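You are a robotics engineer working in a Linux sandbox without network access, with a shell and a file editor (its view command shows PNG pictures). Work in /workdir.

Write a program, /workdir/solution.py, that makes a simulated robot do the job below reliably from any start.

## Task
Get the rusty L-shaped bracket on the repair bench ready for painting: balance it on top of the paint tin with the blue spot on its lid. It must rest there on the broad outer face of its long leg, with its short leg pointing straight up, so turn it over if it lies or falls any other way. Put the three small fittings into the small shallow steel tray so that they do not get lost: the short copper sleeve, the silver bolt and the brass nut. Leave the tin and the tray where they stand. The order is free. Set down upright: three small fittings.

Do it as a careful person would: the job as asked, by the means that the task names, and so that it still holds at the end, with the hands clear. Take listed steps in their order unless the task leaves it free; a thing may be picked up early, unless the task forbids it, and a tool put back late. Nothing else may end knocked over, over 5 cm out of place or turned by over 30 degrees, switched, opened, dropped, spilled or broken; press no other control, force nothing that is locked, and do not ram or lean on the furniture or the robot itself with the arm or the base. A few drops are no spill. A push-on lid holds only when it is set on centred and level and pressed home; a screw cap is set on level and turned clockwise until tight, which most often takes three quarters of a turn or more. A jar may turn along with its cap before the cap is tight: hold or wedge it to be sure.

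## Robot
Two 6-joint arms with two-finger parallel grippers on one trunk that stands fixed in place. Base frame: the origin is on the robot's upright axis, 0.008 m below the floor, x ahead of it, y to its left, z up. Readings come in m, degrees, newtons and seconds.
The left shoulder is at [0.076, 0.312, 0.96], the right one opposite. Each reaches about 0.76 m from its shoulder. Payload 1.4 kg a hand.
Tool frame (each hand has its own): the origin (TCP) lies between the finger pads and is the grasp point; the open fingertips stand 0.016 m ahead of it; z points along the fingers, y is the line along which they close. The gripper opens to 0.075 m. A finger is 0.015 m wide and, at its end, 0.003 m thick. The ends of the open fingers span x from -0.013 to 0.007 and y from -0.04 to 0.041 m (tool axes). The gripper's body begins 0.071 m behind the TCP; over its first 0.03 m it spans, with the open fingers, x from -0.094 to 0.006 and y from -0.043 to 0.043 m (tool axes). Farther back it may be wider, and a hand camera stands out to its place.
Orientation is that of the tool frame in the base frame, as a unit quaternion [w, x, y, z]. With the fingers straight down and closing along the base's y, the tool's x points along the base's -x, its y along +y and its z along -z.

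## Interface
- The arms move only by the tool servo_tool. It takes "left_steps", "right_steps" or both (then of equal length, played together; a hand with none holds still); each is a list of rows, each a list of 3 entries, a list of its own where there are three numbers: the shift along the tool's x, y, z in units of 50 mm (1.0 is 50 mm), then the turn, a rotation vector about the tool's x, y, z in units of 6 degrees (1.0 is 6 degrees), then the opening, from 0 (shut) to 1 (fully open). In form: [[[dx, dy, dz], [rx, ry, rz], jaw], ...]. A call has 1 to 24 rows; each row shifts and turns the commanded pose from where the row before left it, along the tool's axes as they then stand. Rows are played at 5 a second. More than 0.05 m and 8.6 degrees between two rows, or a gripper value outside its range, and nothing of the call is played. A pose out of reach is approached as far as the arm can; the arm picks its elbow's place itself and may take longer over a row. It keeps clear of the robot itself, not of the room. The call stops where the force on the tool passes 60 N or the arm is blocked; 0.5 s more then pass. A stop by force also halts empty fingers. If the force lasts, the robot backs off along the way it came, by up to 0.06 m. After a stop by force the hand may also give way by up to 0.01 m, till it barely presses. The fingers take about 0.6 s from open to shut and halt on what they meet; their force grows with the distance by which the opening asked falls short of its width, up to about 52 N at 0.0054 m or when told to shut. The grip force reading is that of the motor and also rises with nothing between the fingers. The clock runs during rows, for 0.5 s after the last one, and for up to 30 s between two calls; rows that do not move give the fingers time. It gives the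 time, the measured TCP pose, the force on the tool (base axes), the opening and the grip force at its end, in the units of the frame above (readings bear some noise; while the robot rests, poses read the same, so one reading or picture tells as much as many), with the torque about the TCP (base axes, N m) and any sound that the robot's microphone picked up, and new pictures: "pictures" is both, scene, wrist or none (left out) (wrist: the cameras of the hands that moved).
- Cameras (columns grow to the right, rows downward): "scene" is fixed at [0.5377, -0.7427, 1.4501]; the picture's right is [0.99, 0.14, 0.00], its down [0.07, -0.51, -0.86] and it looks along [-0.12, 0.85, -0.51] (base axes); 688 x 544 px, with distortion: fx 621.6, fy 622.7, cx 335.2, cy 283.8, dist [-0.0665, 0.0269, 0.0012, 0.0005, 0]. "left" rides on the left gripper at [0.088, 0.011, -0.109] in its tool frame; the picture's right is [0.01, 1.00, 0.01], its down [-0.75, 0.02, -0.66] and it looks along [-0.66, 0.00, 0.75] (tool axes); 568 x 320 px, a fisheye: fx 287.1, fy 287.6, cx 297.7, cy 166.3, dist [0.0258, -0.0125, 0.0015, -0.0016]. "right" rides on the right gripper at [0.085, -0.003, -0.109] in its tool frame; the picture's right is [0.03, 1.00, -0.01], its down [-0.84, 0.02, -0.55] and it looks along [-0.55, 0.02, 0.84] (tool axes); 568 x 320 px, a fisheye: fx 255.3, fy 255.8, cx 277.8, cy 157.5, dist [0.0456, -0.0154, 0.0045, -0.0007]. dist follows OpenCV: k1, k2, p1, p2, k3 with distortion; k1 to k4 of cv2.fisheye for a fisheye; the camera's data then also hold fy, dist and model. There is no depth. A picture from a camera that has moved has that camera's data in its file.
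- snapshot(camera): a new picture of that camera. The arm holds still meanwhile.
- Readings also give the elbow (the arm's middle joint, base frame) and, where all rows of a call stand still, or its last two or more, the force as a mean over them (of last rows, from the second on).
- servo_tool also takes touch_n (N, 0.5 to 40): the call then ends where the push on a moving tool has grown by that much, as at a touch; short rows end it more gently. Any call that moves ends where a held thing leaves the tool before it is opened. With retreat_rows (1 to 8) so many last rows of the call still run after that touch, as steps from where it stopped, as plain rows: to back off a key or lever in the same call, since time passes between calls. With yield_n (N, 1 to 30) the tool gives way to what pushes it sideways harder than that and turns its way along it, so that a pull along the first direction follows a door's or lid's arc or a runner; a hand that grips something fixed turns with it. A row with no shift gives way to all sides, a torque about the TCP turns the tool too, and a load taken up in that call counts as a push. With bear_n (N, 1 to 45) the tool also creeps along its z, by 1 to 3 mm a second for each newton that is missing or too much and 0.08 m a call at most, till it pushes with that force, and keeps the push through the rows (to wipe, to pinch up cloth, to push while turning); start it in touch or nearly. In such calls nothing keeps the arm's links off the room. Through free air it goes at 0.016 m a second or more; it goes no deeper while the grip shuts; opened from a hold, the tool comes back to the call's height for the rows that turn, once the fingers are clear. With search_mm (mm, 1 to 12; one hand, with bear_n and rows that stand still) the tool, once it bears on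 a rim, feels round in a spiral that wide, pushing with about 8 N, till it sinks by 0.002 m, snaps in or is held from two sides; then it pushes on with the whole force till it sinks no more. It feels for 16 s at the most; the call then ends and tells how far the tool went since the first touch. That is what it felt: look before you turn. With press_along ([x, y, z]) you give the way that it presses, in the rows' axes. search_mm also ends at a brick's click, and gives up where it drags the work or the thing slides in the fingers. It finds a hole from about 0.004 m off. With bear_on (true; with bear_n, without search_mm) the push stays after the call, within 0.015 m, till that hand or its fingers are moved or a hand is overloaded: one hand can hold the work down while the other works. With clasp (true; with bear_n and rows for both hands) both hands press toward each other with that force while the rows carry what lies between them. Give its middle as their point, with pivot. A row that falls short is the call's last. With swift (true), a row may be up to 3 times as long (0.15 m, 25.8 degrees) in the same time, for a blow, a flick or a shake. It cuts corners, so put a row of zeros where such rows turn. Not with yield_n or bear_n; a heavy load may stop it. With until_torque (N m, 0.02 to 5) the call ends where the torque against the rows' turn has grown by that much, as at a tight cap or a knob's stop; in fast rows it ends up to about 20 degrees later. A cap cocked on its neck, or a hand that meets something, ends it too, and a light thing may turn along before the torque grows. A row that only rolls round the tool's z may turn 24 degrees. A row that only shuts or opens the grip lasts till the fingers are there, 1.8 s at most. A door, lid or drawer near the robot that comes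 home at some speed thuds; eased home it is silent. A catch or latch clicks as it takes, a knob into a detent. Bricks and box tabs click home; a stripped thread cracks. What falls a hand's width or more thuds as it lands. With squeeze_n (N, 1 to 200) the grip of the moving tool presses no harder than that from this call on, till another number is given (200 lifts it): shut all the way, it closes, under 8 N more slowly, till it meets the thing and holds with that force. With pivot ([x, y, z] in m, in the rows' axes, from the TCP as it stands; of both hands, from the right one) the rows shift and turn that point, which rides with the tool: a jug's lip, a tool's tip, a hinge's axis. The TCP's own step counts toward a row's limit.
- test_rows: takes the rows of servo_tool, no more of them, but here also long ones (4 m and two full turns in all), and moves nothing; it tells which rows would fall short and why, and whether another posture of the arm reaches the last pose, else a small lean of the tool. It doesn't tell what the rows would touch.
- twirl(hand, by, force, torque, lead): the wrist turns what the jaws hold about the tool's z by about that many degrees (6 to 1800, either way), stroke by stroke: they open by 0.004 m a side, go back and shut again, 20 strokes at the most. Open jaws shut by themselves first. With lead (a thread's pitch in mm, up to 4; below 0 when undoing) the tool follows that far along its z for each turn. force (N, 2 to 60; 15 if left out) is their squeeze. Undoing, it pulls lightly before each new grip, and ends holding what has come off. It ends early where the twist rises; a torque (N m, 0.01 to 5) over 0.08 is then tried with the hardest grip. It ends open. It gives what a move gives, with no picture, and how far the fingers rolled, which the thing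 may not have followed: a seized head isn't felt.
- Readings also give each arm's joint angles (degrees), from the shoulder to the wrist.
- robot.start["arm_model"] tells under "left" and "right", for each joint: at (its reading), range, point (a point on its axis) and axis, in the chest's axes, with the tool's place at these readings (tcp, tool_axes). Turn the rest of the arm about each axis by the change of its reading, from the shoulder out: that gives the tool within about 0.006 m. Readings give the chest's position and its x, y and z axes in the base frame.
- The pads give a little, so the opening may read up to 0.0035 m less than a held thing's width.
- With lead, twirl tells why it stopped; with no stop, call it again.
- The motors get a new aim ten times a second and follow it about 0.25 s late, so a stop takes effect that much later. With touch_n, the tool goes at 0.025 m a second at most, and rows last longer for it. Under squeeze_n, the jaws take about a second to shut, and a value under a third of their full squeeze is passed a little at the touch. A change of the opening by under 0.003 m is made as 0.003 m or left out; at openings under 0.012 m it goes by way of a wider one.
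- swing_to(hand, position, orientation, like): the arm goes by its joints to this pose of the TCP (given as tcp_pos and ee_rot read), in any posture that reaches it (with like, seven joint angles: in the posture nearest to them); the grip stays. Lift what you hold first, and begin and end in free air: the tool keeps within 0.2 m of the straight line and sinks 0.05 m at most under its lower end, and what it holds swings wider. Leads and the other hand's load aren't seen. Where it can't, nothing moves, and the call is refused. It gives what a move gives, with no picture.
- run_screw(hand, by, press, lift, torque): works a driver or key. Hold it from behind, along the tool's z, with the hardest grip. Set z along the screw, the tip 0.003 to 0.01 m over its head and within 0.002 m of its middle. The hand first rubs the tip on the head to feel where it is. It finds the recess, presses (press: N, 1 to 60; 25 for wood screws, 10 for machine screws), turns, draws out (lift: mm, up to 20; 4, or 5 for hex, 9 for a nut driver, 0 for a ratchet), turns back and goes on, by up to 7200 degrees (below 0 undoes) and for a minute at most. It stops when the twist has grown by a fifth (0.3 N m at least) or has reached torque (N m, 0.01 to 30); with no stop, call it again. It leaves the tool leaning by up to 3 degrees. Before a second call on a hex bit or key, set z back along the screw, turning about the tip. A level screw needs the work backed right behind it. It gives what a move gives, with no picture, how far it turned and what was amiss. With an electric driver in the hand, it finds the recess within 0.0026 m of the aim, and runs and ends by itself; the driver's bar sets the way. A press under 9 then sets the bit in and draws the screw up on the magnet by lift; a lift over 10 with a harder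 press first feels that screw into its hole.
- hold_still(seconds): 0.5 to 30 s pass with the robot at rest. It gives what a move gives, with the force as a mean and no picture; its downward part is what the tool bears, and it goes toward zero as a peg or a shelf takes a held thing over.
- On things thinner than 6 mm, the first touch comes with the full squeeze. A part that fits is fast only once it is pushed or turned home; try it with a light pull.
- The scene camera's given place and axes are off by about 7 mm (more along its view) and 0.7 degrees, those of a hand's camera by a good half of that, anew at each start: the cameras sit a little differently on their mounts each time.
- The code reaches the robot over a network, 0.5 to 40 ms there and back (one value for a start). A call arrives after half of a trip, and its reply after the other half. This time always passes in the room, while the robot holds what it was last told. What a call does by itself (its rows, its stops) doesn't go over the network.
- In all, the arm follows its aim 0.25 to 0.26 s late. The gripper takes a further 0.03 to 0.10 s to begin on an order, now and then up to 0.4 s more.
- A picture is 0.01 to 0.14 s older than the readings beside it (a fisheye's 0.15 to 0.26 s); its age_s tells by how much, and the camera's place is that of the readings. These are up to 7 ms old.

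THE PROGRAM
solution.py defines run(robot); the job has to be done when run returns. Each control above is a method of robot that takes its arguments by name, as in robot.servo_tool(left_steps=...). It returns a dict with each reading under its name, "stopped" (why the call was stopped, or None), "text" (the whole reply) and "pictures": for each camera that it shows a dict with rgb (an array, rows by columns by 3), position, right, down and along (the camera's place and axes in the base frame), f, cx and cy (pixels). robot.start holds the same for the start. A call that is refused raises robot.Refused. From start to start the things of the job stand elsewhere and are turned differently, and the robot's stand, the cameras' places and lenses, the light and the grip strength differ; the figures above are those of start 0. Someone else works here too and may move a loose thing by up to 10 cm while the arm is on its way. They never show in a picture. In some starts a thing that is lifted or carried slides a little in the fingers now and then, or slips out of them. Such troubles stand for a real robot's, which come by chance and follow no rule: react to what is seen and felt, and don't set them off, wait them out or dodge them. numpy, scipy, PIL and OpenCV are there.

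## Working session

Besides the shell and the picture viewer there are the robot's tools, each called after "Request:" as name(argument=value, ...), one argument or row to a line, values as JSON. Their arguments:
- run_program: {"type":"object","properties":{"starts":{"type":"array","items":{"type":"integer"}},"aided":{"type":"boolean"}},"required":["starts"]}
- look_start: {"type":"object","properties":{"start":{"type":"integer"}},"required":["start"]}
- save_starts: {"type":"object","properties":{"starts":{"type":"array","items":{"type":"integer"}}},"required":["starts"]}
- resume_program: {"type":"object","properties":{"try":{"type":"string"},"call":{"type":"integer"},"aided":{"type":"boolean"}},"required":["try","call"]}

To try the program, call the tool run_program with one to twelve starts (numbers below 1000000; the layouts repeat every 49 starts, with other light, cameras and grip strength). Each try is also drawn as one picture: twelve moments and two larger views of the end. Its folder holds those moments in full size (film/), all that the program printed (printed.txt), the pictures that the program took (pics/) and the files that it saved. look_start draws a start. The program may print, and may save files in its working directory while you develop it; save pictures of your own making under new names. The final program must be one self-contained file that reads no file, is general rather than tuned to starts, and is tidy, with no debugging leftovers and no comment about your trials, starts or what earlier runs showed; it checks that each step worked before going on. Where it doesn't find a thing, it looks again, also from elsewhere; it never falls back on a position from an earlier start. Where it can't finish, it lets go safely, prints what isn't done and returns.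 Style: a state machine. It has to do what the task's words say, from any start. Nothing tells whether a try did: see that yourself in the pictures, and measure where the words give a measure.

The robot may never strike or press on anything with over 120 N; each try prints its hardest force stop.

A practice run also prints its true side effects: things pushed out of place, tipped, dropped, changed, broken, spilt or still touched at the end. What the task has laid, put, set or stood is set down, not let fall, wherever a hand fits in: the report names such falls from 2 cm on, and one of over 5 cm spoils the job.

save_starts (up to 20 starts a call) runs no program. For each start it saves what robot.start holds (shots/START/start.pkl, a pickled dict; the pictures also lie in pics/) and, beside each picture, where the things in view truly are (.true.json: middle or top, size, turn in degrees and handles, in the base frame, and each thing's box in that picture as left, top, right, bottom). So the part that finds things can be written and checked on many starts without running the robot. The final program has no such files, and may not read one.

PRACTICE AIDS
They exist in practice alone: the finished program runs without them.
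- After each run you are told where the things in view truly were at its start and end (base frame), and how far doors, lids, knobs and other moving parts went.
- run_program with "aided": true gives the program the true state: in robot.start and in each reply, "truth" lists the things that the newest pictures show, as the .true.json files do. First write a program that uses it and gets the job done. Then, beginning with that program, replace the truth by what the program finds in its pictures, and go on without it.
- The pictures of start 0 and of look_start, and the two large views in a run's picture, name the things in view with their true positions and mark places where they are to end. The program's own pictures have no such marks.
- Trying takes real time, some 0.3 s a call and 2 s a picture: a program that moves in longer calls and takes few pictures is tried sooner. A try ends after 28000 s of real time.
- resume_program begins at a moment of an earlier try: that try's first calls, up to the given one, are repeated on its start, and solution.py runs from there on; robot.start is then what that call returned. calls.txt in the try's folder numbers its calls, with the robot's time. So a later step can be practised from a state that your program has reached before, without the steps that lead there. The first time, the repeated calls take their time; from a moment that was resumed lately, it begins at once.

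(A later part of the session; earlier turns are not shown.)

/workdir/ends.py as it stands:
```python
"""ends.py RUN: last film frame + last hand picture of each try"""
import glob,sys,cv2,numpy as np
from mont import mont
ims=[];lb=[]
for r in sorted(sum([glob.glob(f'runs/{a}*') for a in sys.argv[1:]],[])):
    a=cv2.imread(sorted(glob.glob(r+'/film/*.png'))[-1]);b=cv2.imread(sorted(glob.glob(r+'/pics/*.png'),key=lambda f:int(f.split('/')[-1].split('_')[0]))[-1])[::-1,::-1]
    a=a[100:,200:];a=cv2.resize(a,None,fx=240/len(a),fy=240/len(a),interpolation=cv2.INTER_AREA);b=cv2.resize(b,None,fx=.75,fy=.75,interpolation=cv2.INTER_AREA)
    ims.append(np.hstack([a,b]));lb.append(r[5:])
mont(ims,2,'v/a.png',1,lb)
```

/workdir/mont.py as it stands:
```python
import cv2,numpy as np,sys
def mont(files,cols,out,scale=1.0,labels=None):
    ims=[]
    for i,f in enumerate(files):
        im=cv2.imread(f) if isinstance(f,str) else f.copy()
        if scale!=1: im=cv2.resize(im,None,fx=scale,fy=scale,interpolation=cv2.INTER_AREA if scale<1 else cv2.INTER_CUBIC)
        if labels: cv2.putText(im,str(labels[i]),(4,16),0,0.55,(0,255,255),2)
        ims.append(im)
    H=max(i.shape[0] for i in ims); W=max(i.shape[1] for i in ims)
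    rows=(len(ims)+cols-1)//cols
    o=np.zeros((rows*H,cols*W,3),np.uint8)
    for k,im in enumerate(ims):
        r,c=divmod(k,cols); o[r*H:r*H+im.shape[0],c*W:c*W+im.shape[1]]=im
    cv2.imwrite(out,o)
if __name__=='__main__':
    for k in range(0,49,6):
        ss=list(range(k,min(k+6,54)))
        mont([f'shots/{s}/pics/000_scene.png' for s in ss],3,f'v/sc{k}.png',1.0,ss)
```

View /workdir/v/a.png

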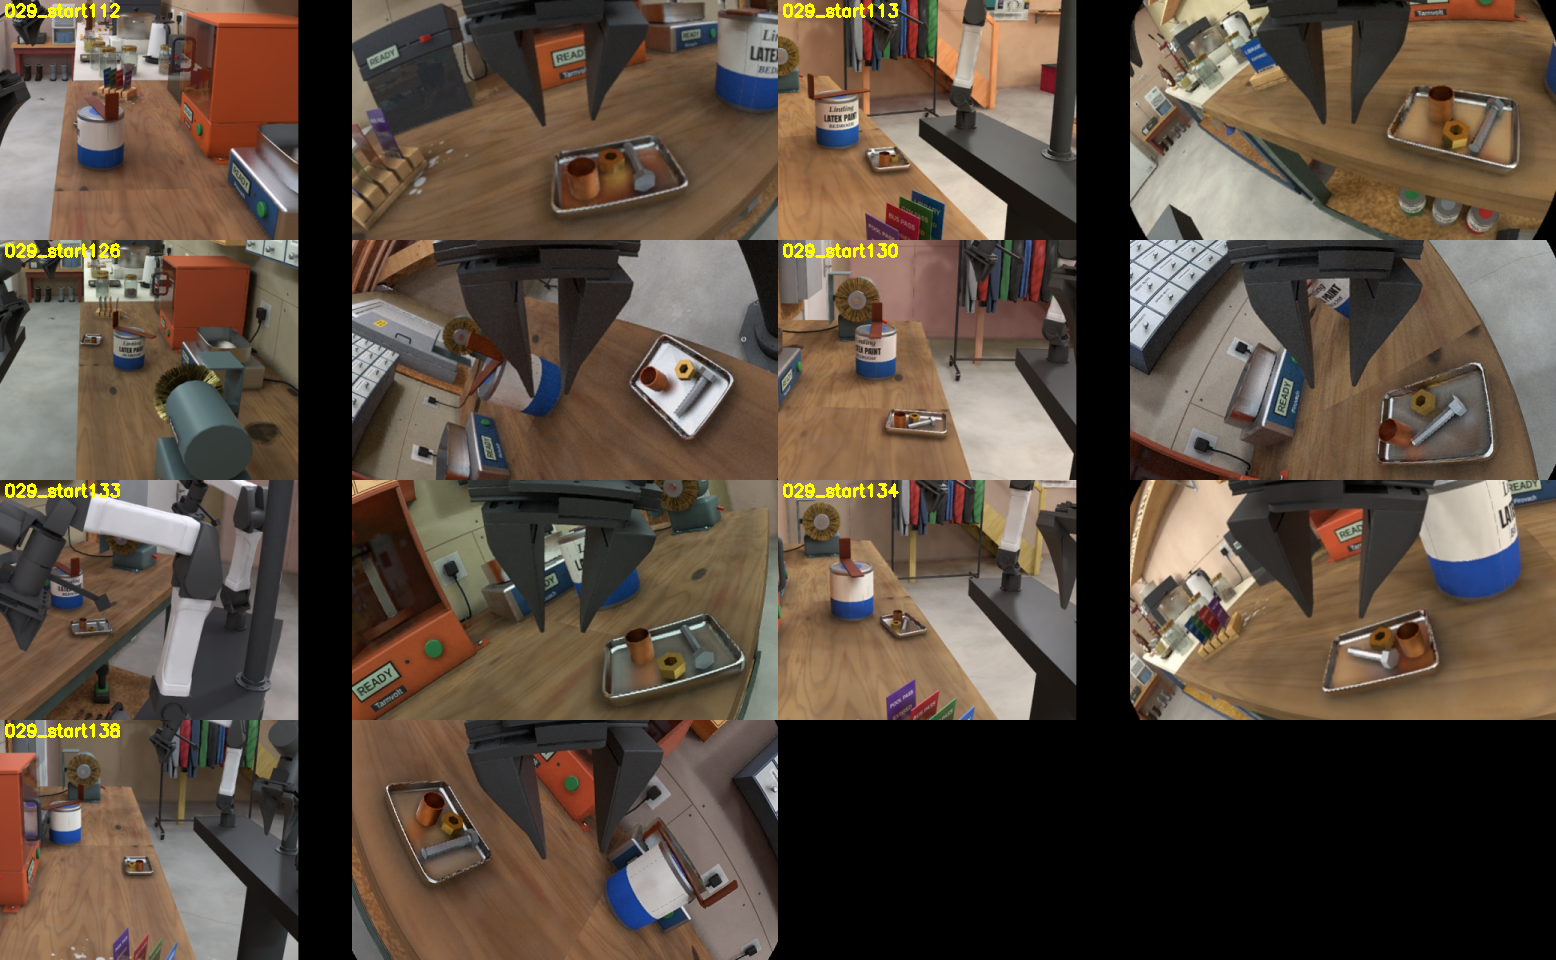

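Request:
run_program(
  starts=[108,116,120,124,131,140,144],
)

```text
start 108: the program ran to its end; ended at 633 s after 301 calls; force stops 0; side effects: none; picture: runs/030_start108/film.png
truly, at the start (base frame, m): rusty bracket middle [0.485, -0.599, 0.939], turned 33.0 degrees; bedroom paint tin middle [0.425, -0.303, 0.97], turned -94.0 degrees; large bolt middle [0.619, -0.191, 0.915], turned 151.0 degrees; drip tray top [0.437, -0.174, 0.913], turned -85.0 degrees; large brass nut middle [0.509, 0.132, 0.914], turned -50.0 degrees; large coupling middle [0.598, -0.081, 0.922], turned -134.0 degrees; expired card middle [0.426, 0.542, 0.962], turned -108.0 degrees; expired card middle [0.45, 0.534, 0.962], turned -108.0 degrees; expired card middle [0.473, 0.527, 0.962], turned -108.0 degrees; card stand middle [0.464, 0.53, 0.924], turned -108.0 degrees; wire wheel middle [0.565, -0.613, 1.059], turned to 0.0 degrees (shut 0.0, open 360.0); drip tray middle [0.437, -0.174, 0.916], turned -85.0 degrees; wire wheel switch middle [0.475, -0.756, 0.953], turned to -0.0 degrees (shut 0.0, open 50.0); paint shaker door middle [0.682, 0.144, 1.114], turned to 0.0 degrees (shut 0.0, open 110.0); shredder switch middle [0.711, 0.44, 1.067], turned to 0.0 degrees (shut 0.0, open 50.0); paint shaker start button middle [0.683, 0.07, 0.959], slid to -0.0 (shut 0.0, open 0.004)
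truly, at the end (base frame, m): rusty bracket middle [0.427, -0.29, 1.061], turned 79.0 degrees; bedroom paint tin middle [0.425, -0.303, 0.97], turned -94.0 degrees; large bolt middle [0.463, -0.174, 0.919], turned 95.0 degrees; drip tray top [0.437, -0.174, 0.913], turned -85.0 degrees; large brass nut middle [0.436, -0.153, 0.918], turned -70.0 degrees; large coupling middle [0.435, -0.194, 0.926], turned 166.0 degrees; card stand middle [0.464, 0.53, 0.924], turned -108.0 degrees; wire wheel middle [0.565, -0.613, 1.059], turned to 0.0 degrees (shut 0.0, open 360.0); drip tray middle [0.437, -0.174, 0.916], turned -85.0 degrees; wire wheel switch middle [0.475, -0.756, 0.953], turned to -0.0 degrees (shut 0.0, open 50.0); shredder switch middle [0.711, 0.44, 1.067], turned to 0.0 degrees (shut 0.0, open 50.0)
truly, parts that move: wire wheel turns from 0 (shut) to 360 (open) degrees: 0 at the start, 0 to 0 on the way, 0 at the end; wire wheel switch turns from 0 (shut) to 50 (open) degrees: -0 at the start, -0 to -0 on the way, -0 at the end; paint shaker door turns from 0 (shut) to 110 (open) degrees: 0 at the start, 0 to 0 on the way, 0 at the end; shredder switch turns from 0 (shut) to 50 (open) degrees: 0 at the start, 0 to 0 on the way, 0 at the end; paint shaker start button slides from 0 (shut) to 4 (open) mm: -0 at the start, -0 to -0 on the way, -0 at the end; ultrasonic cleaner start button slides from 0 (shut) to 4 (open) mm: -0 at the start, -0 to -0 on the way, -0 at the end; paint shaker clamp slides from 0 (shut) to 36 (open) mm: 0 at the start, 0 to 0 on the way, 0 at the end; paint shaker cradle turns from -12 (shut) to 12 (open) degrees: 0 at the start, 0 to 0 on the way, 0 at the end
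Done: the bracket rests on the tin and the fittings are in the tray.

start 116: the program ran to its end; ended at 645 s after 276 calls; force stops 0; side effects: none; picture: runs/030_start116/film.png
truly, at the start (base frame, m): rusty bracket middle [0.545, -0.228, 0.926], turned 151.0 degrees; bedroom paint tin middle [0.508, -0.068, 0.957], turned -167.0 degrees; large bolt middle [0.617, 0.171, 0.902], turned 128.0 degrees; drip tray top [0.517, 0.06, 0.899], turned -37.0 degrees; large brass nut middle [0.372, 0.271, 0.9], turned 71.0 degrees; large coupling middle [0.658, 0.291, 0.907], turned 0.0 degrees; drip tray middle [0.517, 0.06, 0.902], turned -37.0 degrees; wire wheel middle [0.646, -0.474, 1.046], turned to 0.0 degrees (shut 0.0, open 360.0); paint shaker start button middle [0.709, 0.216, 0.946], slid to -0.0 (shut 0.0, open 0.004); wire wheel switch middle [0.567, -0.624, 0.94], turned to -0.0 degrees (shut 0.0, open 50.0); expired card middle [0.485, 0.681, 0.949], turned -107.0 degrees; card stand middle [0.523, 0.669, 0.911], turned -107.0 degrees; expired card middle [0.508, 0.673, 0.949], turned -107.0 degrees; expired card middle [0.532, 0.666, 0.949], turned -107.0 degrees; expired card middle [0.561, 0.657, 0.949], turned -107.0 degrees
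truly, at the end (base frame, m): rusty bracket middle [0.506, -0.053, 1.048], turned 111.0 degrees; bedroom paint tin middle [0.508, -0.068, 0.957], turned -167.0 degrees; large bolt middle [0.518, 0.06, 0.905], turned 83.0 degrees; drip tray top [0.517, 0.059, 0.899], turned -37.0 degrees; large brass nut middle [0.541, 0.047, 0.904], turned 84.0 degrees; large coupling middle [0.498, 0.069, 0.911], turned -48.0 degrees; expired card middle [0.485, 0.681, 0.949], turned -107.0 degrees; expired card middle [0.508, 0.673, 0.949], turned -107.0 degrees; expired card middle [0.532, 0.666, 0.949], turned -107.0 degrees; wire wheel middle [0.646, -0.474, 1.046], turned to 0.0 degrees (shut 0.0, open 360.0); wire wheel switch middle [0.567, -0.624, 0.94], turned to -0.0 degrees (shut 0.0, open 50.0); card stand middle [0.523, 0.669, 0.911], turned -107.0 degrees; expired card middle [0.561, 0.657, 0.949], turned -107.0 degrees
truly, parts that move: wire wheel turns from 0 (shut) to 360 (open) degrees: 0 at the start, 0 to 0 on the way, 0 at the end; paint shaker start button slides from 0 (shut) to 4 (open) mm: -0 at the start, -0 to -0 on the way, -0 at the end; wire wheel switch turns from 0 (shut) to 50 (open) degrees: -0 at the start, -0 to -0 on the way, -0 at the end; shredder switch turns from 0 (shut) to 50 (open) degrees: 0 at the start, 0 to 0 on the way, 0 at the end; paint shaker door turns from 0 (shut) to 110 (open) degrees: 0 at the start, 0 to 0 on the way, 0 at the end; ultrasonic cleaner start button slides from 0 (shut) to 4 (open) mm: -0 at the start, -0 to -0 on the way, -0 at the end; paint shaker cradle turns from -12 (shut) to 12 (open) degrees: 0 at the start, 0 to 0 on the way, 0 at the end; cucumber seed drawer slides from 0 (shut) to 120 (open)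 mm: 0 at the start, 0 to 0 on the way, 0 at the end
Done: the bracket rests on the tin and the fittings are in the tray.

start 120: the program ran to its end; ended at 592 s after 262 calls; force stops 0; side effects: none; picture: runs/030_start120/film.png
truly, at the start (base frame, m): rusty bracket middle [0.587, -0.249, 0.922], turned 174.0 degrees; bedroom paint tin middle [0.489, -0.078, 0.953], turned -111.0 degrees; large bolt middle [0.625, 0.008, 0.898], turned 140.0 degrees; drip tray top [0.475, 0.133, 0.896], turned 92.0 degrees; large brass nut middle [0.587, 0.342, 0.897], turned -125.0 degrees; large coupling middle [0.611, 0.277, 0.906], turned 21.0 degrees; drip tray middle [0.475, 0.133, 0.899], turned 92.0 degrees; expired card middle [0.477, 0.503, 0.945], turned -64.0 degrees; expired card middle [0.499, 0.514, 0.945], turned -64.0 degrees; card stand middle [0.512, 0.521, 0.907], turned -64.0 degrees; expired card middle [0.521, 0.525, 0.945], turned -64.0 degrees; expired card middle [0.548, 0.538, 0.945], turned -64.0 degrees
truly, at the end (base frame, m): rusty bracket middle [0.477, -0.085, 1.044], turned -152.0 degrees; bedroom paint tin middle [0.489, -0.078, 0.953], turned -111.0 degrees; large bolt middle [0.477, 0.131, 0.902], turned -177.0 degrees; drip tray top [0.477, 0.131, 0.896], turned 92.0 degrees; large brass nut middle [0.48, 0.105, 0.901], turned 123.0 degrees; large coupling middle [0.475, 0.156, 0.91], turned -30.0 degrees; expired card middle [0.477, 0.503, 0.945], turned -64.0 degrees; expired card middle [0.499, 0.514, 0.945], turned -64.0 degrees; expired card middle [0.521, 0.525, 0.945], turned -64.0 degrees; card stand middle [0.512, 0.521, 0.907], turned -64.0 degrees; expired card middle [0.548, 0.538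, 0.945], turned -64.0 degrees; wire wheel middle [0.652, -0.622, 1.042], turned to 0.0 degrees (shut 0.0, open 360.0); drip tray middle [0.477, 0.131, 0.899], turned 92.0 degrees
truly, parts that move: wire wheel turns from 0 (shut) to 360 (open) degrees: 0 at the start, 0 to 0 on the way, 0 at the end; paint shaker door turns from 0 (shut) to 110 (open) degrees: 0 at the start, 0 to 0 on the way, 0 at the end; shredder switch turns from 0 (shut) to 50 (open) degrees: 0 at the start, 0 to 0 on the way, 0 at the end; wire wheel switch turns from 0 (shut) to 50 (open) degrees: -0 at the start, -0 to -0 on the way, -0 at the end; paint shaker start button slides from 0 (shut) to 4 (open) mm: -0 at the start, -0 to -0 on the way, -0 at the end; ultrasonic cleaner start button slides from 0 (shut) to 4 (open) mm: -0 at the start, -0 to -0 on the way, -0 at the end; paint shaker clamp slides from 0 (shut) to 36 (open) mm: 0 at the start, 0 to 0 on the way, 0 at the end; paint shaker cradle turns from -12 (shut) to 12 (open) degrees: 0 at the start, 0 to 0 on the way, 0 at the end
Done: the bracket rests on the tin and the fittings are in the tray.

start 124: the program ran to its end; ended at 567 s after 261 calls; force stops 0; side effects: none; picture: runs/030_start124/film.png
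truly, at the start (base frame, m): rusty bracket middle [0.587, -0.176, 0.937], turned -64.0 degrees; bedroom paint tin middle [0.599, 0.066, 0.968], turned -83.0 degrees; large bolt middle [0.6, 0.255, 0.913], turned -144.0 degrees; drip tray top [0.437, 0.212, 0.911], turned 127.0 degrees; large brass nut middle [0.603, 0.36, 0.912], turned 76.0 degrees; large coupling middle [0.602, 0.415, 0.92], turned -82.0 degrees; expired card middle [0.448, 0.554, 0.96], turned -85.0 degrees; expired card middle [0.473, 0.556, 0.96], turned -85.0 degrees; expired card middle [0.497, 0.558, 0.96], turned -85.0 degrees; card stand middle [0.488, 0.557, 0.922], turned -85.0 degrees; expired card middle [0.528, 0.56, 0.96], turned -85.0 degrees; drip tray middle [0.437, 0.212, 0.914], turned 127.0 degrees; ultrasonic cleaner start button middle [0.704, -0.142, 0.947], slid to -0.0 (shut 0.0, open 0.004); wire wheel middle [0.597, -0.499, 1.057], turned to 0.0 degrees (shut 0.0, open 360.0)
truly, at the end (base frame, m): rusty bracket middle [0.617, 0.057, 1.059], turned -24.0 degrees; bedroom paint tin middle [0.599, 0.066, 0.968], turned -83.0 degrees; large bolt middle [0.441, 0.213, 0.917], turned -144.0 degrees; drip tray top [0.438, 0.211, 0.911], turned 126.0 degrees; large brass nut middle [0.458, 0.187, 0.916], turned 20.0 degrees; large coupling middle [0.426, 0.23, 0.924], turned -111.0 degrees; expired card middle [0.448, 0.554, 0.96], turned -85.0 degrees; expired card middle [0.473, 0.556, 0.96], turned -85.0 degrees; expired card middle [0.497, 0.558, 0.96], turned -85.0 degrees; card stand middle [0.488, 0.557, 0.922], turned -85.0 degrees; expired card middle [0.528, 0.56, 0.96], turned -85.0 degrees; wire wheel middle [0.597, -0.499, 1.057], turned to 0.0 degrees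 (shut 0.0, open 360.0); wire wheel switch middle [0.512, -0.646, 0.952], turned to -0.0 degrees (shut 0.0, open 50.0); drip tray middle [0.438, 0.211, 0.914], turned 126.0 degrees; shredder switch middle [0.702, 0.559, 1.065], turned to 0.0 degrees (shut 0.0, open 50.0); paint shaker door middle [0.684, 0.262, 1.112], turned to 0.0 degrees (shut 0.0, open 110.0)
truly, parts that move: ultrasonic cleaner start button slides from 0 (shut) to 4 (open) mm: -0 at the start, -0 to -0 on the way, -0 at the end; wire wheel turns from 0 (shut) to 360 (open) degrees: 0 at the start, 0 to 0 on the way, 0 at the end; shredder switch turns from 0 (shut) to 50 (open) degrees: 0 at the start, 0 to 0 on the way, 0 at the end; paint shaker door turns from 0 (shut) to 110 (open) degrees: 0 at the start, 0 to 0 on the way, 0 at the end; wire wheel switch turns from 0 (shut) to 50 (open) degrees: -0 at the start, -0 to -0 on the way, -0 at the end; paint shaker start button slides from 0 (shut) to 4 (open) mm: -0 at the start, -0 to -0 on the way, -0 at the end; paint shaker clamp slides from 0 (shut) to 36 (open) mm: 0 at the start, 0 to 0 on the way, 0 at the end; paint shaker cradle turns from -12 (shut) to 12 (open) degrees: 0 at the start, 0 to 0 on the way, 0 at the end
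Done: the bracket rests on the tin and the fittings are in the tray.

start 131: the program ran to its end; ended at 670 s after 316 calls; force stops 0; side effects: none; picture: runs/030_start131/film.png
truly, at the start (base frame, m): rusty bracket middle [0.729, -0.318, 0.925], turned 145.0 degrees; bedroom paint tin middle [0.586, -0.105, 0.956], turned -100.0 degrees; large bolt middle [0.549, 0.106, 0.901], turned -102.0 degrees; drip tray top [0.463, 0.092, 0.899], turned 76.0 degrees; large brass nut middle [0.645, 0.263, 0.9], turned 65.0 degrees; large coupling middle [0.584, 0.206, 0.908], turned 102.0 degrees; drip tray middle [0.463, 0.092, 0.902], turned 76.0 degrees; card stand middle [0.444, 0.582, 0.91], turned -105.0 degrees; expired card middle [0.406, 0.592, 0.948], turned -105.0 degrees; expired card middle [0.43, 0.586, 0.948], turned -105.0 degrees; expired card middle [0.453, 0.579, 0.948], turned -105.0 degrees; expired card middle [0.483, 0.571, 0.948], turned -105.0 degrees; wire wheel middle [0.636, -0.529, 1.045], turned to 0.0 degrees (shut 0.0, open 360.0); paint shaker start button middle [0.715, 0.16, 0.945], slid to -0.0 (shut 0.0, open 0.004)
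truly, at the end (base frame, m): rusty bracket middle [0.58, -0.109, 1.047], turned -160.0 degrees; bedroom paint tin middle [0.586, -0.105, 0.956], turned -100.0 degrees; large bolt middle [0.467, 0.09, 0.905], turned 2.0 degrees; drip tray top [0.463, 0.091, 0.899], turned 76.0 degrees; large brass nut middle [0.463, 0.063, 0.904], turned -45.0 degrees; large coupling middle [0.47, 0.119, 0.912], turned -8.0 degrees; expired card middle [0.453, 0.579, 0.948], turned -105.0 degrees; expired card middle [0.483, 0.571, 0.948], turned -105.0 degrees; card stand middle [0.444, 0.582, 0.91], turned -105.0 degrees; wire wheel middle [0.636, -0.529, 1.045], turned to 0.0 degrees (shut 0.0, open 360.0); wire wheel switch middle [0.554, -0.677, 0.94], turned to -0.0 degrees (shut 0.0, open 50.0); shredder switch middle [0.722, 0.531, 1.053], turned to 0.0 degrees (shut 0.0, open 50.0)
truly, parts that move: wire wheel turns from 0 (shut) to 360 (open) degrees: 0 at the start, 0 to 0 on the way, 0 at the end; paint shaker start button slides from 0 (shut) to 4 (open) mm: -0 at the start, -0 to -0 on the way, -0 at the end; shredder switch turns from 0 (shut) to 50 (open) degrees: 0 at the start, 0 to 0 on the way, 0 at the end; wire wheel switch turns from 0 (shut) to 50 (open) degrees: -0 at the start, -0 to -0 on the way, -0 at the end; paint shaker door turns from 0 (shut) to 110 (open) degrees: 0 at the start, 0 to 0 on the way, 0 at the end; ultrasonic cleaner start button slides from 0 (shut) to 4 (open) mm: -0 at the start, -0 to -0 on the way, -0 at the end; paint shaker clamp slides from 0 (shut) to 36 (open) mm: 0 at the start, 0 to 0 on the way, 0 at the end; paint shaker cradle turns from -12 (shut) to 12 (open) degrees: 0 at the start, 0 to 0 on the way, 0 at the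 end
Done: the bracket rests on the tin and the fittings are in the tray.

start 140: the program ran to its end; ended at 610 s after 271 calls; force stops 0; side effects: none; picture: runs/030_start140/film.png
truly, at the start (base frame, m): rusty bracket middle [0.478, -0.09, 0.931], turned 127.0 degrees; bedroom paint tin middle [0.583, 0.086, 0.962], turned -80.0 degrees; large bolt middle [0.612, 0.265, 0.907], turned -67.0 degrees; drip tray top [0.404, 0.147, 0.905], turned -45.0 degrees; large brass nut middle [0.481, 0.439, 0.907], turned 101.0 degrees; large coupling middle [0.661, 0.402, 0.913], turned -157.0 degrees; drip tray middle [0.404, 0.147, 0.908], turned -45.0 degrees; expired card middle [0.433, 0.597, 0.954], turned -104.0 degrees; card stand middle [0.472, 0.587, 0.916], turned -104.0 degrees; expired card middle [0.457, 0.591, 0.954], turned -104.0 degrees; expired card middle [0.481, 0.585, 0.954], turned -104.0 degrees; expired card middle [0.51, 0.577, 0.954], turned -104.0 degrees; ultrasonic cleaner start button middle [0.715, -0.203, 0.941], slid to -0.0 (shut 0.0, open 0.004); wire wheel middle [0.603, -0.559, 1.052], turned to 0.0 degrees (shut 0.0, open 360.0); paint shaker start button middle [0.703, 0.127, 0.951], slid to -0.0 (shut 0.0, open 0.004)
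truly, at the end (base frame, m): rusty bracket middle [0.576, 0.101, 1.053], turned 114.0 degrees; bedroom paint tin middle [0.583, 0.086, 0.962], turned -80.0 degrees; large bolt middle [0.408, 0.145, 0.911], turned -119.0 degrees; drip tray top [0.404, 0.147, 0.905], turned -45.0 degrees; large brass nut middle [0.428, 0.131, 0.91], turned 46.0 degrees; large coupling middle [0.39, 0.166, 0.917], turned 160.0 degrees; expired card middle [0.433, 0.597, 0.954], turned -104.0 degrees; expired card middle [0.457, 0.591, 0.954], turned -104.0 degrees; expired card middle [0.481, 0.585, 0.954], turned -104.0 degrees; expired card middle [0.51, 0.577, 0.954], turned -104.0 degrees; card stand middle [0.472, 0.587, 0.916], turned -104.0 degrees; wire wheel middle [0.603, -0.559, 1.052], turned to 0.0 degrees (shut 0.0, open 360.0); wire wheel switch middle [0.518, -0.705, 0.946], turned to -0.0 degrees (shut 0.0, open 50.0); drip tray middle [0.404, 0.147, 0.908], turned -45.0 degrees; shredder switch middle [0.721, 0.497, 1.059], turned to 0.0 degrees (shut 0.0, open 50.0)
truly, parts that move: ultrasonic cleaner start button slides from 0 (shut) to 4 (open) mm: -0 at the start, -0 to -0 on the way, -0 at the end; wire wheel turns from 0 (shut) to 360 (open) degrees: 0 at the start, 0 to 0 on the way, 0 at the end; paint shaker start button slides from 0 (shut) to 4 (open) mm: -0 at the start, -0 to -0 on the way, -0 at the end; shredder switch turns from 0 (shut) to 50 (open) degrees: 0 at the start, 0 to 0 on the way, 0 at the end; wire wheel switch turns from 0 (shut) to 50 (open) degrees: -0 at the start, -0 to -0 on the way, -0 at the end; paint shaker door turns from 0 (shut) to 110 (open) degrees: 0 at the start, 0 to 0 on the way, 0 at the end; paint shaker clamp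 slides from 0 (shut) to 36 (open) mm: 0 at the start, 0 to 0 on the way, 0 at the end; paint shaker cradle turns from -12 (shut) to 12 (open) degrees: 0 at the start, 0 to 0 on the way, 0 at the end
Done: the bracket rests on the tin and the fittings are in the tray.

start 144: the program ran to its end; ended at 576 s after 264 calls; force stops 0; side effects: none; picture: runs/030_start144/film.png
truly, at the start (base frame, m): rusty bracket middle [0.571, -0.293, 0.925], turned 134.0 degrees; bedroom paint tin middle [0.579, -0.079, 0.956], turned -65.0 degrees; large bolt middle [0.656, 0.098, 0.901], turned 153.0 degrees; drip tray top [0.427, 0.012, 0.898], turned 8.0 degrees; large brass nut middle [0.436, 0.245, 0.899], turned -33.0 degrees; large coupling middle [0.672, 0.289, 0.907], turned 143.0 degrees; wire wheel middle [0.553, -0.498, 1.045], turned to 0.0 degrees (shut 0.0, open 360.0); drip tray middle [0.427, 0.012, 0.901], turned 8.0 degrees; expired card middle [0.427, 0.615, 0.948], turned -105.0 degrees; expired card middle [0.451, 0.609, 0.948], turned -105.0 degrees; expired card middle [0.474, 0.602, 0.948], turned -105.0 degrees; expired card middle [0.504, 0.594, 0.948], turned -105.0 degrees; card stand middle [0.465, 0.605, 0.91], turned -105.0 degrees; paint shaker door middle [0.689, 0.256, 1.1], turned to 0.0 degrees (shut 0.0, open 110.0); paint shaker start button middle [0.688, 0.182, 0.945], slid to -0.0 (shut 0.0, open 0.004)
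truly, at the end (base frame, m): rusty bracket middle [0.579, -0.064, 1.047], turned 88.0 degrees; bedroom paint tin middle [0.579, -0.079, 0.956], turned -65.0 degrees; large bolt middle [0.459, 0.012, 0.904], turned 111.0 degrees; drip tray top [0.427, 0.012, 0.898], turned 8.0 degrees; large brass nut middle [0.402, 0.011, 0.903], turned -6.0 degrees; large coupling middle [0.435, -0.004, 0.911], turned 20.0 degrees; expired card middle [0.427, 0.615, 0.948], turned -105.0 degrees; expired card middle [0.451, 0.609, 0.948], turned -105.0 degrees; wire wheel middle [0.553, -0.498, 1.045], turned to 0.0 degrees (shut 0.0, open 360.0); expired card middle [0.474, 0.602, 0.948], turned -105.0 degrees; expired card middle [0.504, 0.594, 0.948], turned -105.0 degrees; wire wheel switch middle [0.46, -0.639, 0.939], turned to -0.0 degrees (shut 0.0, open 50.0); shredder switch middle [0.725, 0.551, 1.053], turned to 0.0 degrees (shut 0.0, open 50.0); paint shaker door middle [0.689, 0.256, 1.1], turned to 0.0 degrees (shut 0.0, open 110.0)
truly, parts that move: wire wheel turns from 0 (shut) to 360 (open) degrees: 0 at the start, 0 to 0 on the way, 0 at the end; paint shaker door turns from 0 (shut) to 110 (open) degrees: 0 at the start, 0 to 0 on the way, 0 at the end; paint shaker start button slides from 0 (shut) to 4 (open) mm: -0 at the start, -0 to -0 on the way, -0 at the end; shredder switch turns from 0 (shut) to 50 (open) degrees: 0 at the start, 0 to 0 on the way, 0 at the end; wire wheel switch turns from 0 (shut) to 50 (open) degrees: -0 at the start, -0 to -0 on the way, -0 at the end; ultrasonic cleaner start button slides from 0 (shut) to 4 (open) mm: -0 at the start, -0 to -0 on the way, -0 at the end; paint shaker clamp slides from 0 (shut) to 36 (open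) mm: 0 at the start, 0 to 0 on the way, 0 at the end; paint shaker cradle turns from -12 (shut) to 12 (open) degrees: 0 at the start, 0 to 0 on the way, 0 at the end
Done: the bracket rests on the tin and the fittings are in the tray.
```

```bash
cd /workdir && python ends.py 030; for d in runs/028_* runs/029_* runs/030_*; do echo "== $d"; cat $d/printed.txt; done; cmp solution.py bak/final_028.py && echo same
```

```text
== runs/028_start100
Done: the bracket rests on the tin and the fittings are in the tray.
== runs/028_start101
APPROACH: the copper sleeve is not where it was
Done: the bracket rests on the tin and the fittings are in the tray.
== runs/028_start102
APPROACH: the silver bolt is not where it was
Done: the bracket rests on the tin and the fittings are in the tray.
== runs/028_start103
Done: the bracket rests on the tin and the fittings are in the tray.
== runs/028_start106
APPROACH: the copper sleeve is not where it was
Done: the bracket rests on the tin and the fittings are in the tray.
== runs/028_start98
Done: the bracket rests on the tin and the fittings are in the tray.
== runs/028_start99
Done: the bracket rests on the tin and the fittings are in the tray.
== runs/029_start112
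Done: the bracket rests on the tin and the fittings are in the tray.
== runs/029_start113
Done: the bracket rests on the tin and the fittings are in the tray.
== runs/029_start126
Done: the bracket rests on the tin and the fittings are in the tray.
== runs/029_start130
Done: the bracket rests on the tin and the fittings are in the tray.
== runs/029_start133
Done: the bracket rests on the tin and the fittings are in the tray.
== runs/029_start134
GRIP: the fingers did not meet the silver bolt as they should
GRIP: the fingers did not meet the silver bolt as they should
Done: the bracket rests on the tin and the fittings are in the tray.
== runs/029_start138
Done: the bracket rests on the tin and the fittings are in the tray.
== runs/030_start108
Done: the bracket rests on the tin and the fittings are in the tray.
== runs/030_start116
Done: the bracket rests on the tin and the fittings are in the tray.
== runs/030_start120
Done: the bracket rests on the tin and the fittings are in the tray.
== runs/030_start124
Done: the bracket rests on the tin and the fittings are in the tray.
== runs/030_start131
Done: the bracket rests on the tin and the fittings are in the tray.
== runs/030_start140
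Done: the bracket rests on the tin and the fittings are in the tray.
== runs/030_start144
Done: the bracket rests on the tin and the fittings are in the tray.
same
```

View /workdir/v/a.png

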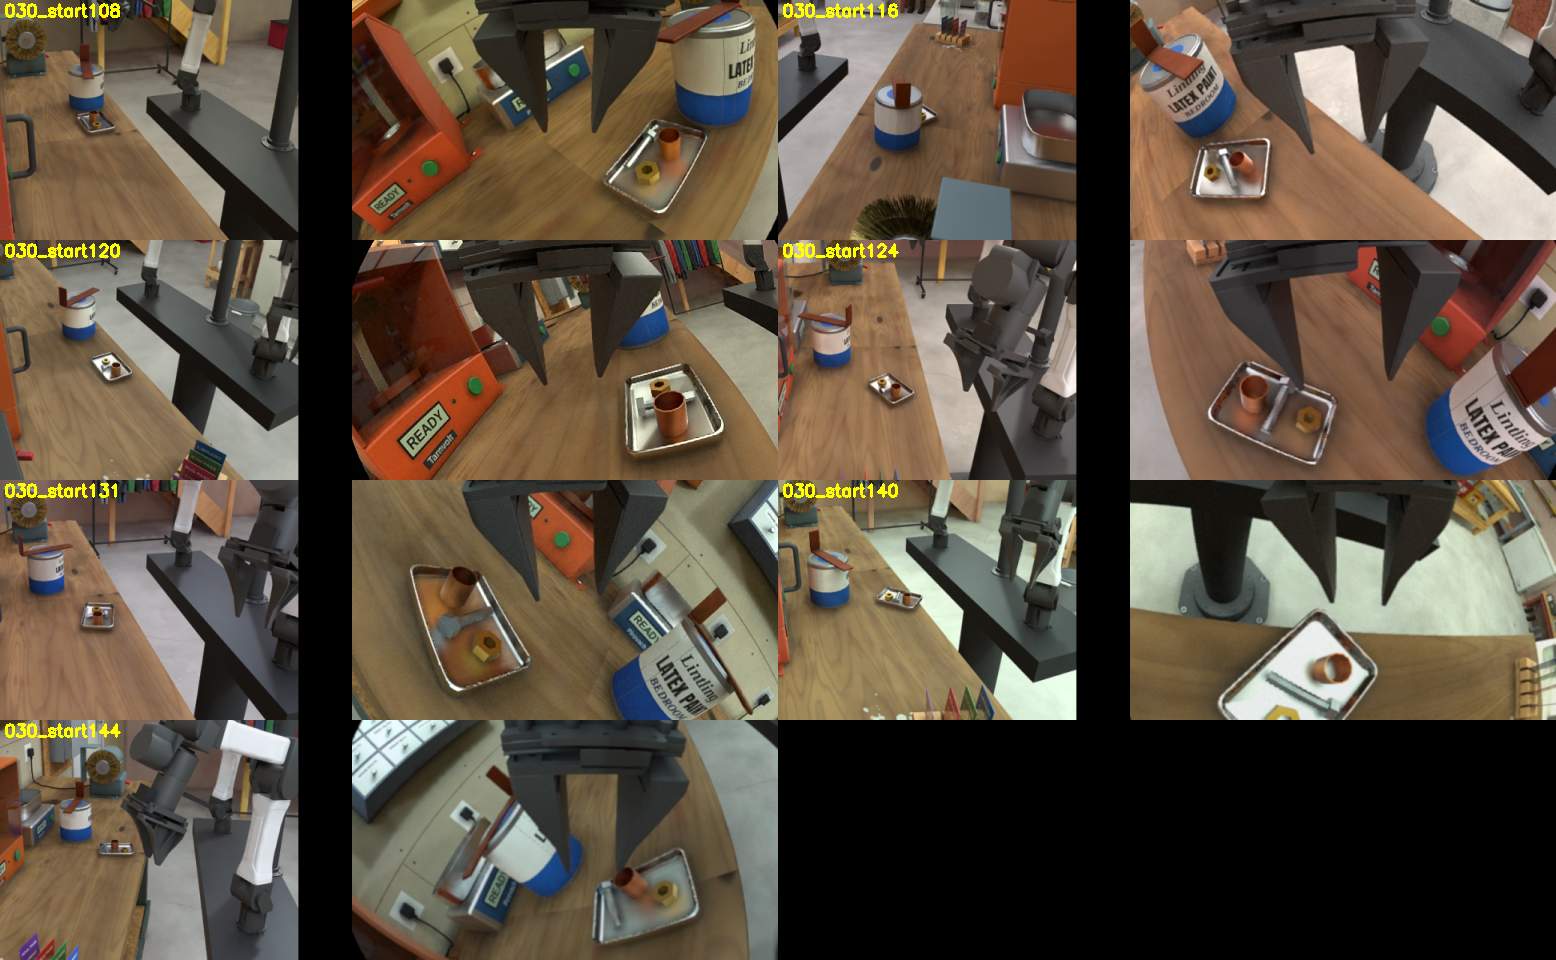

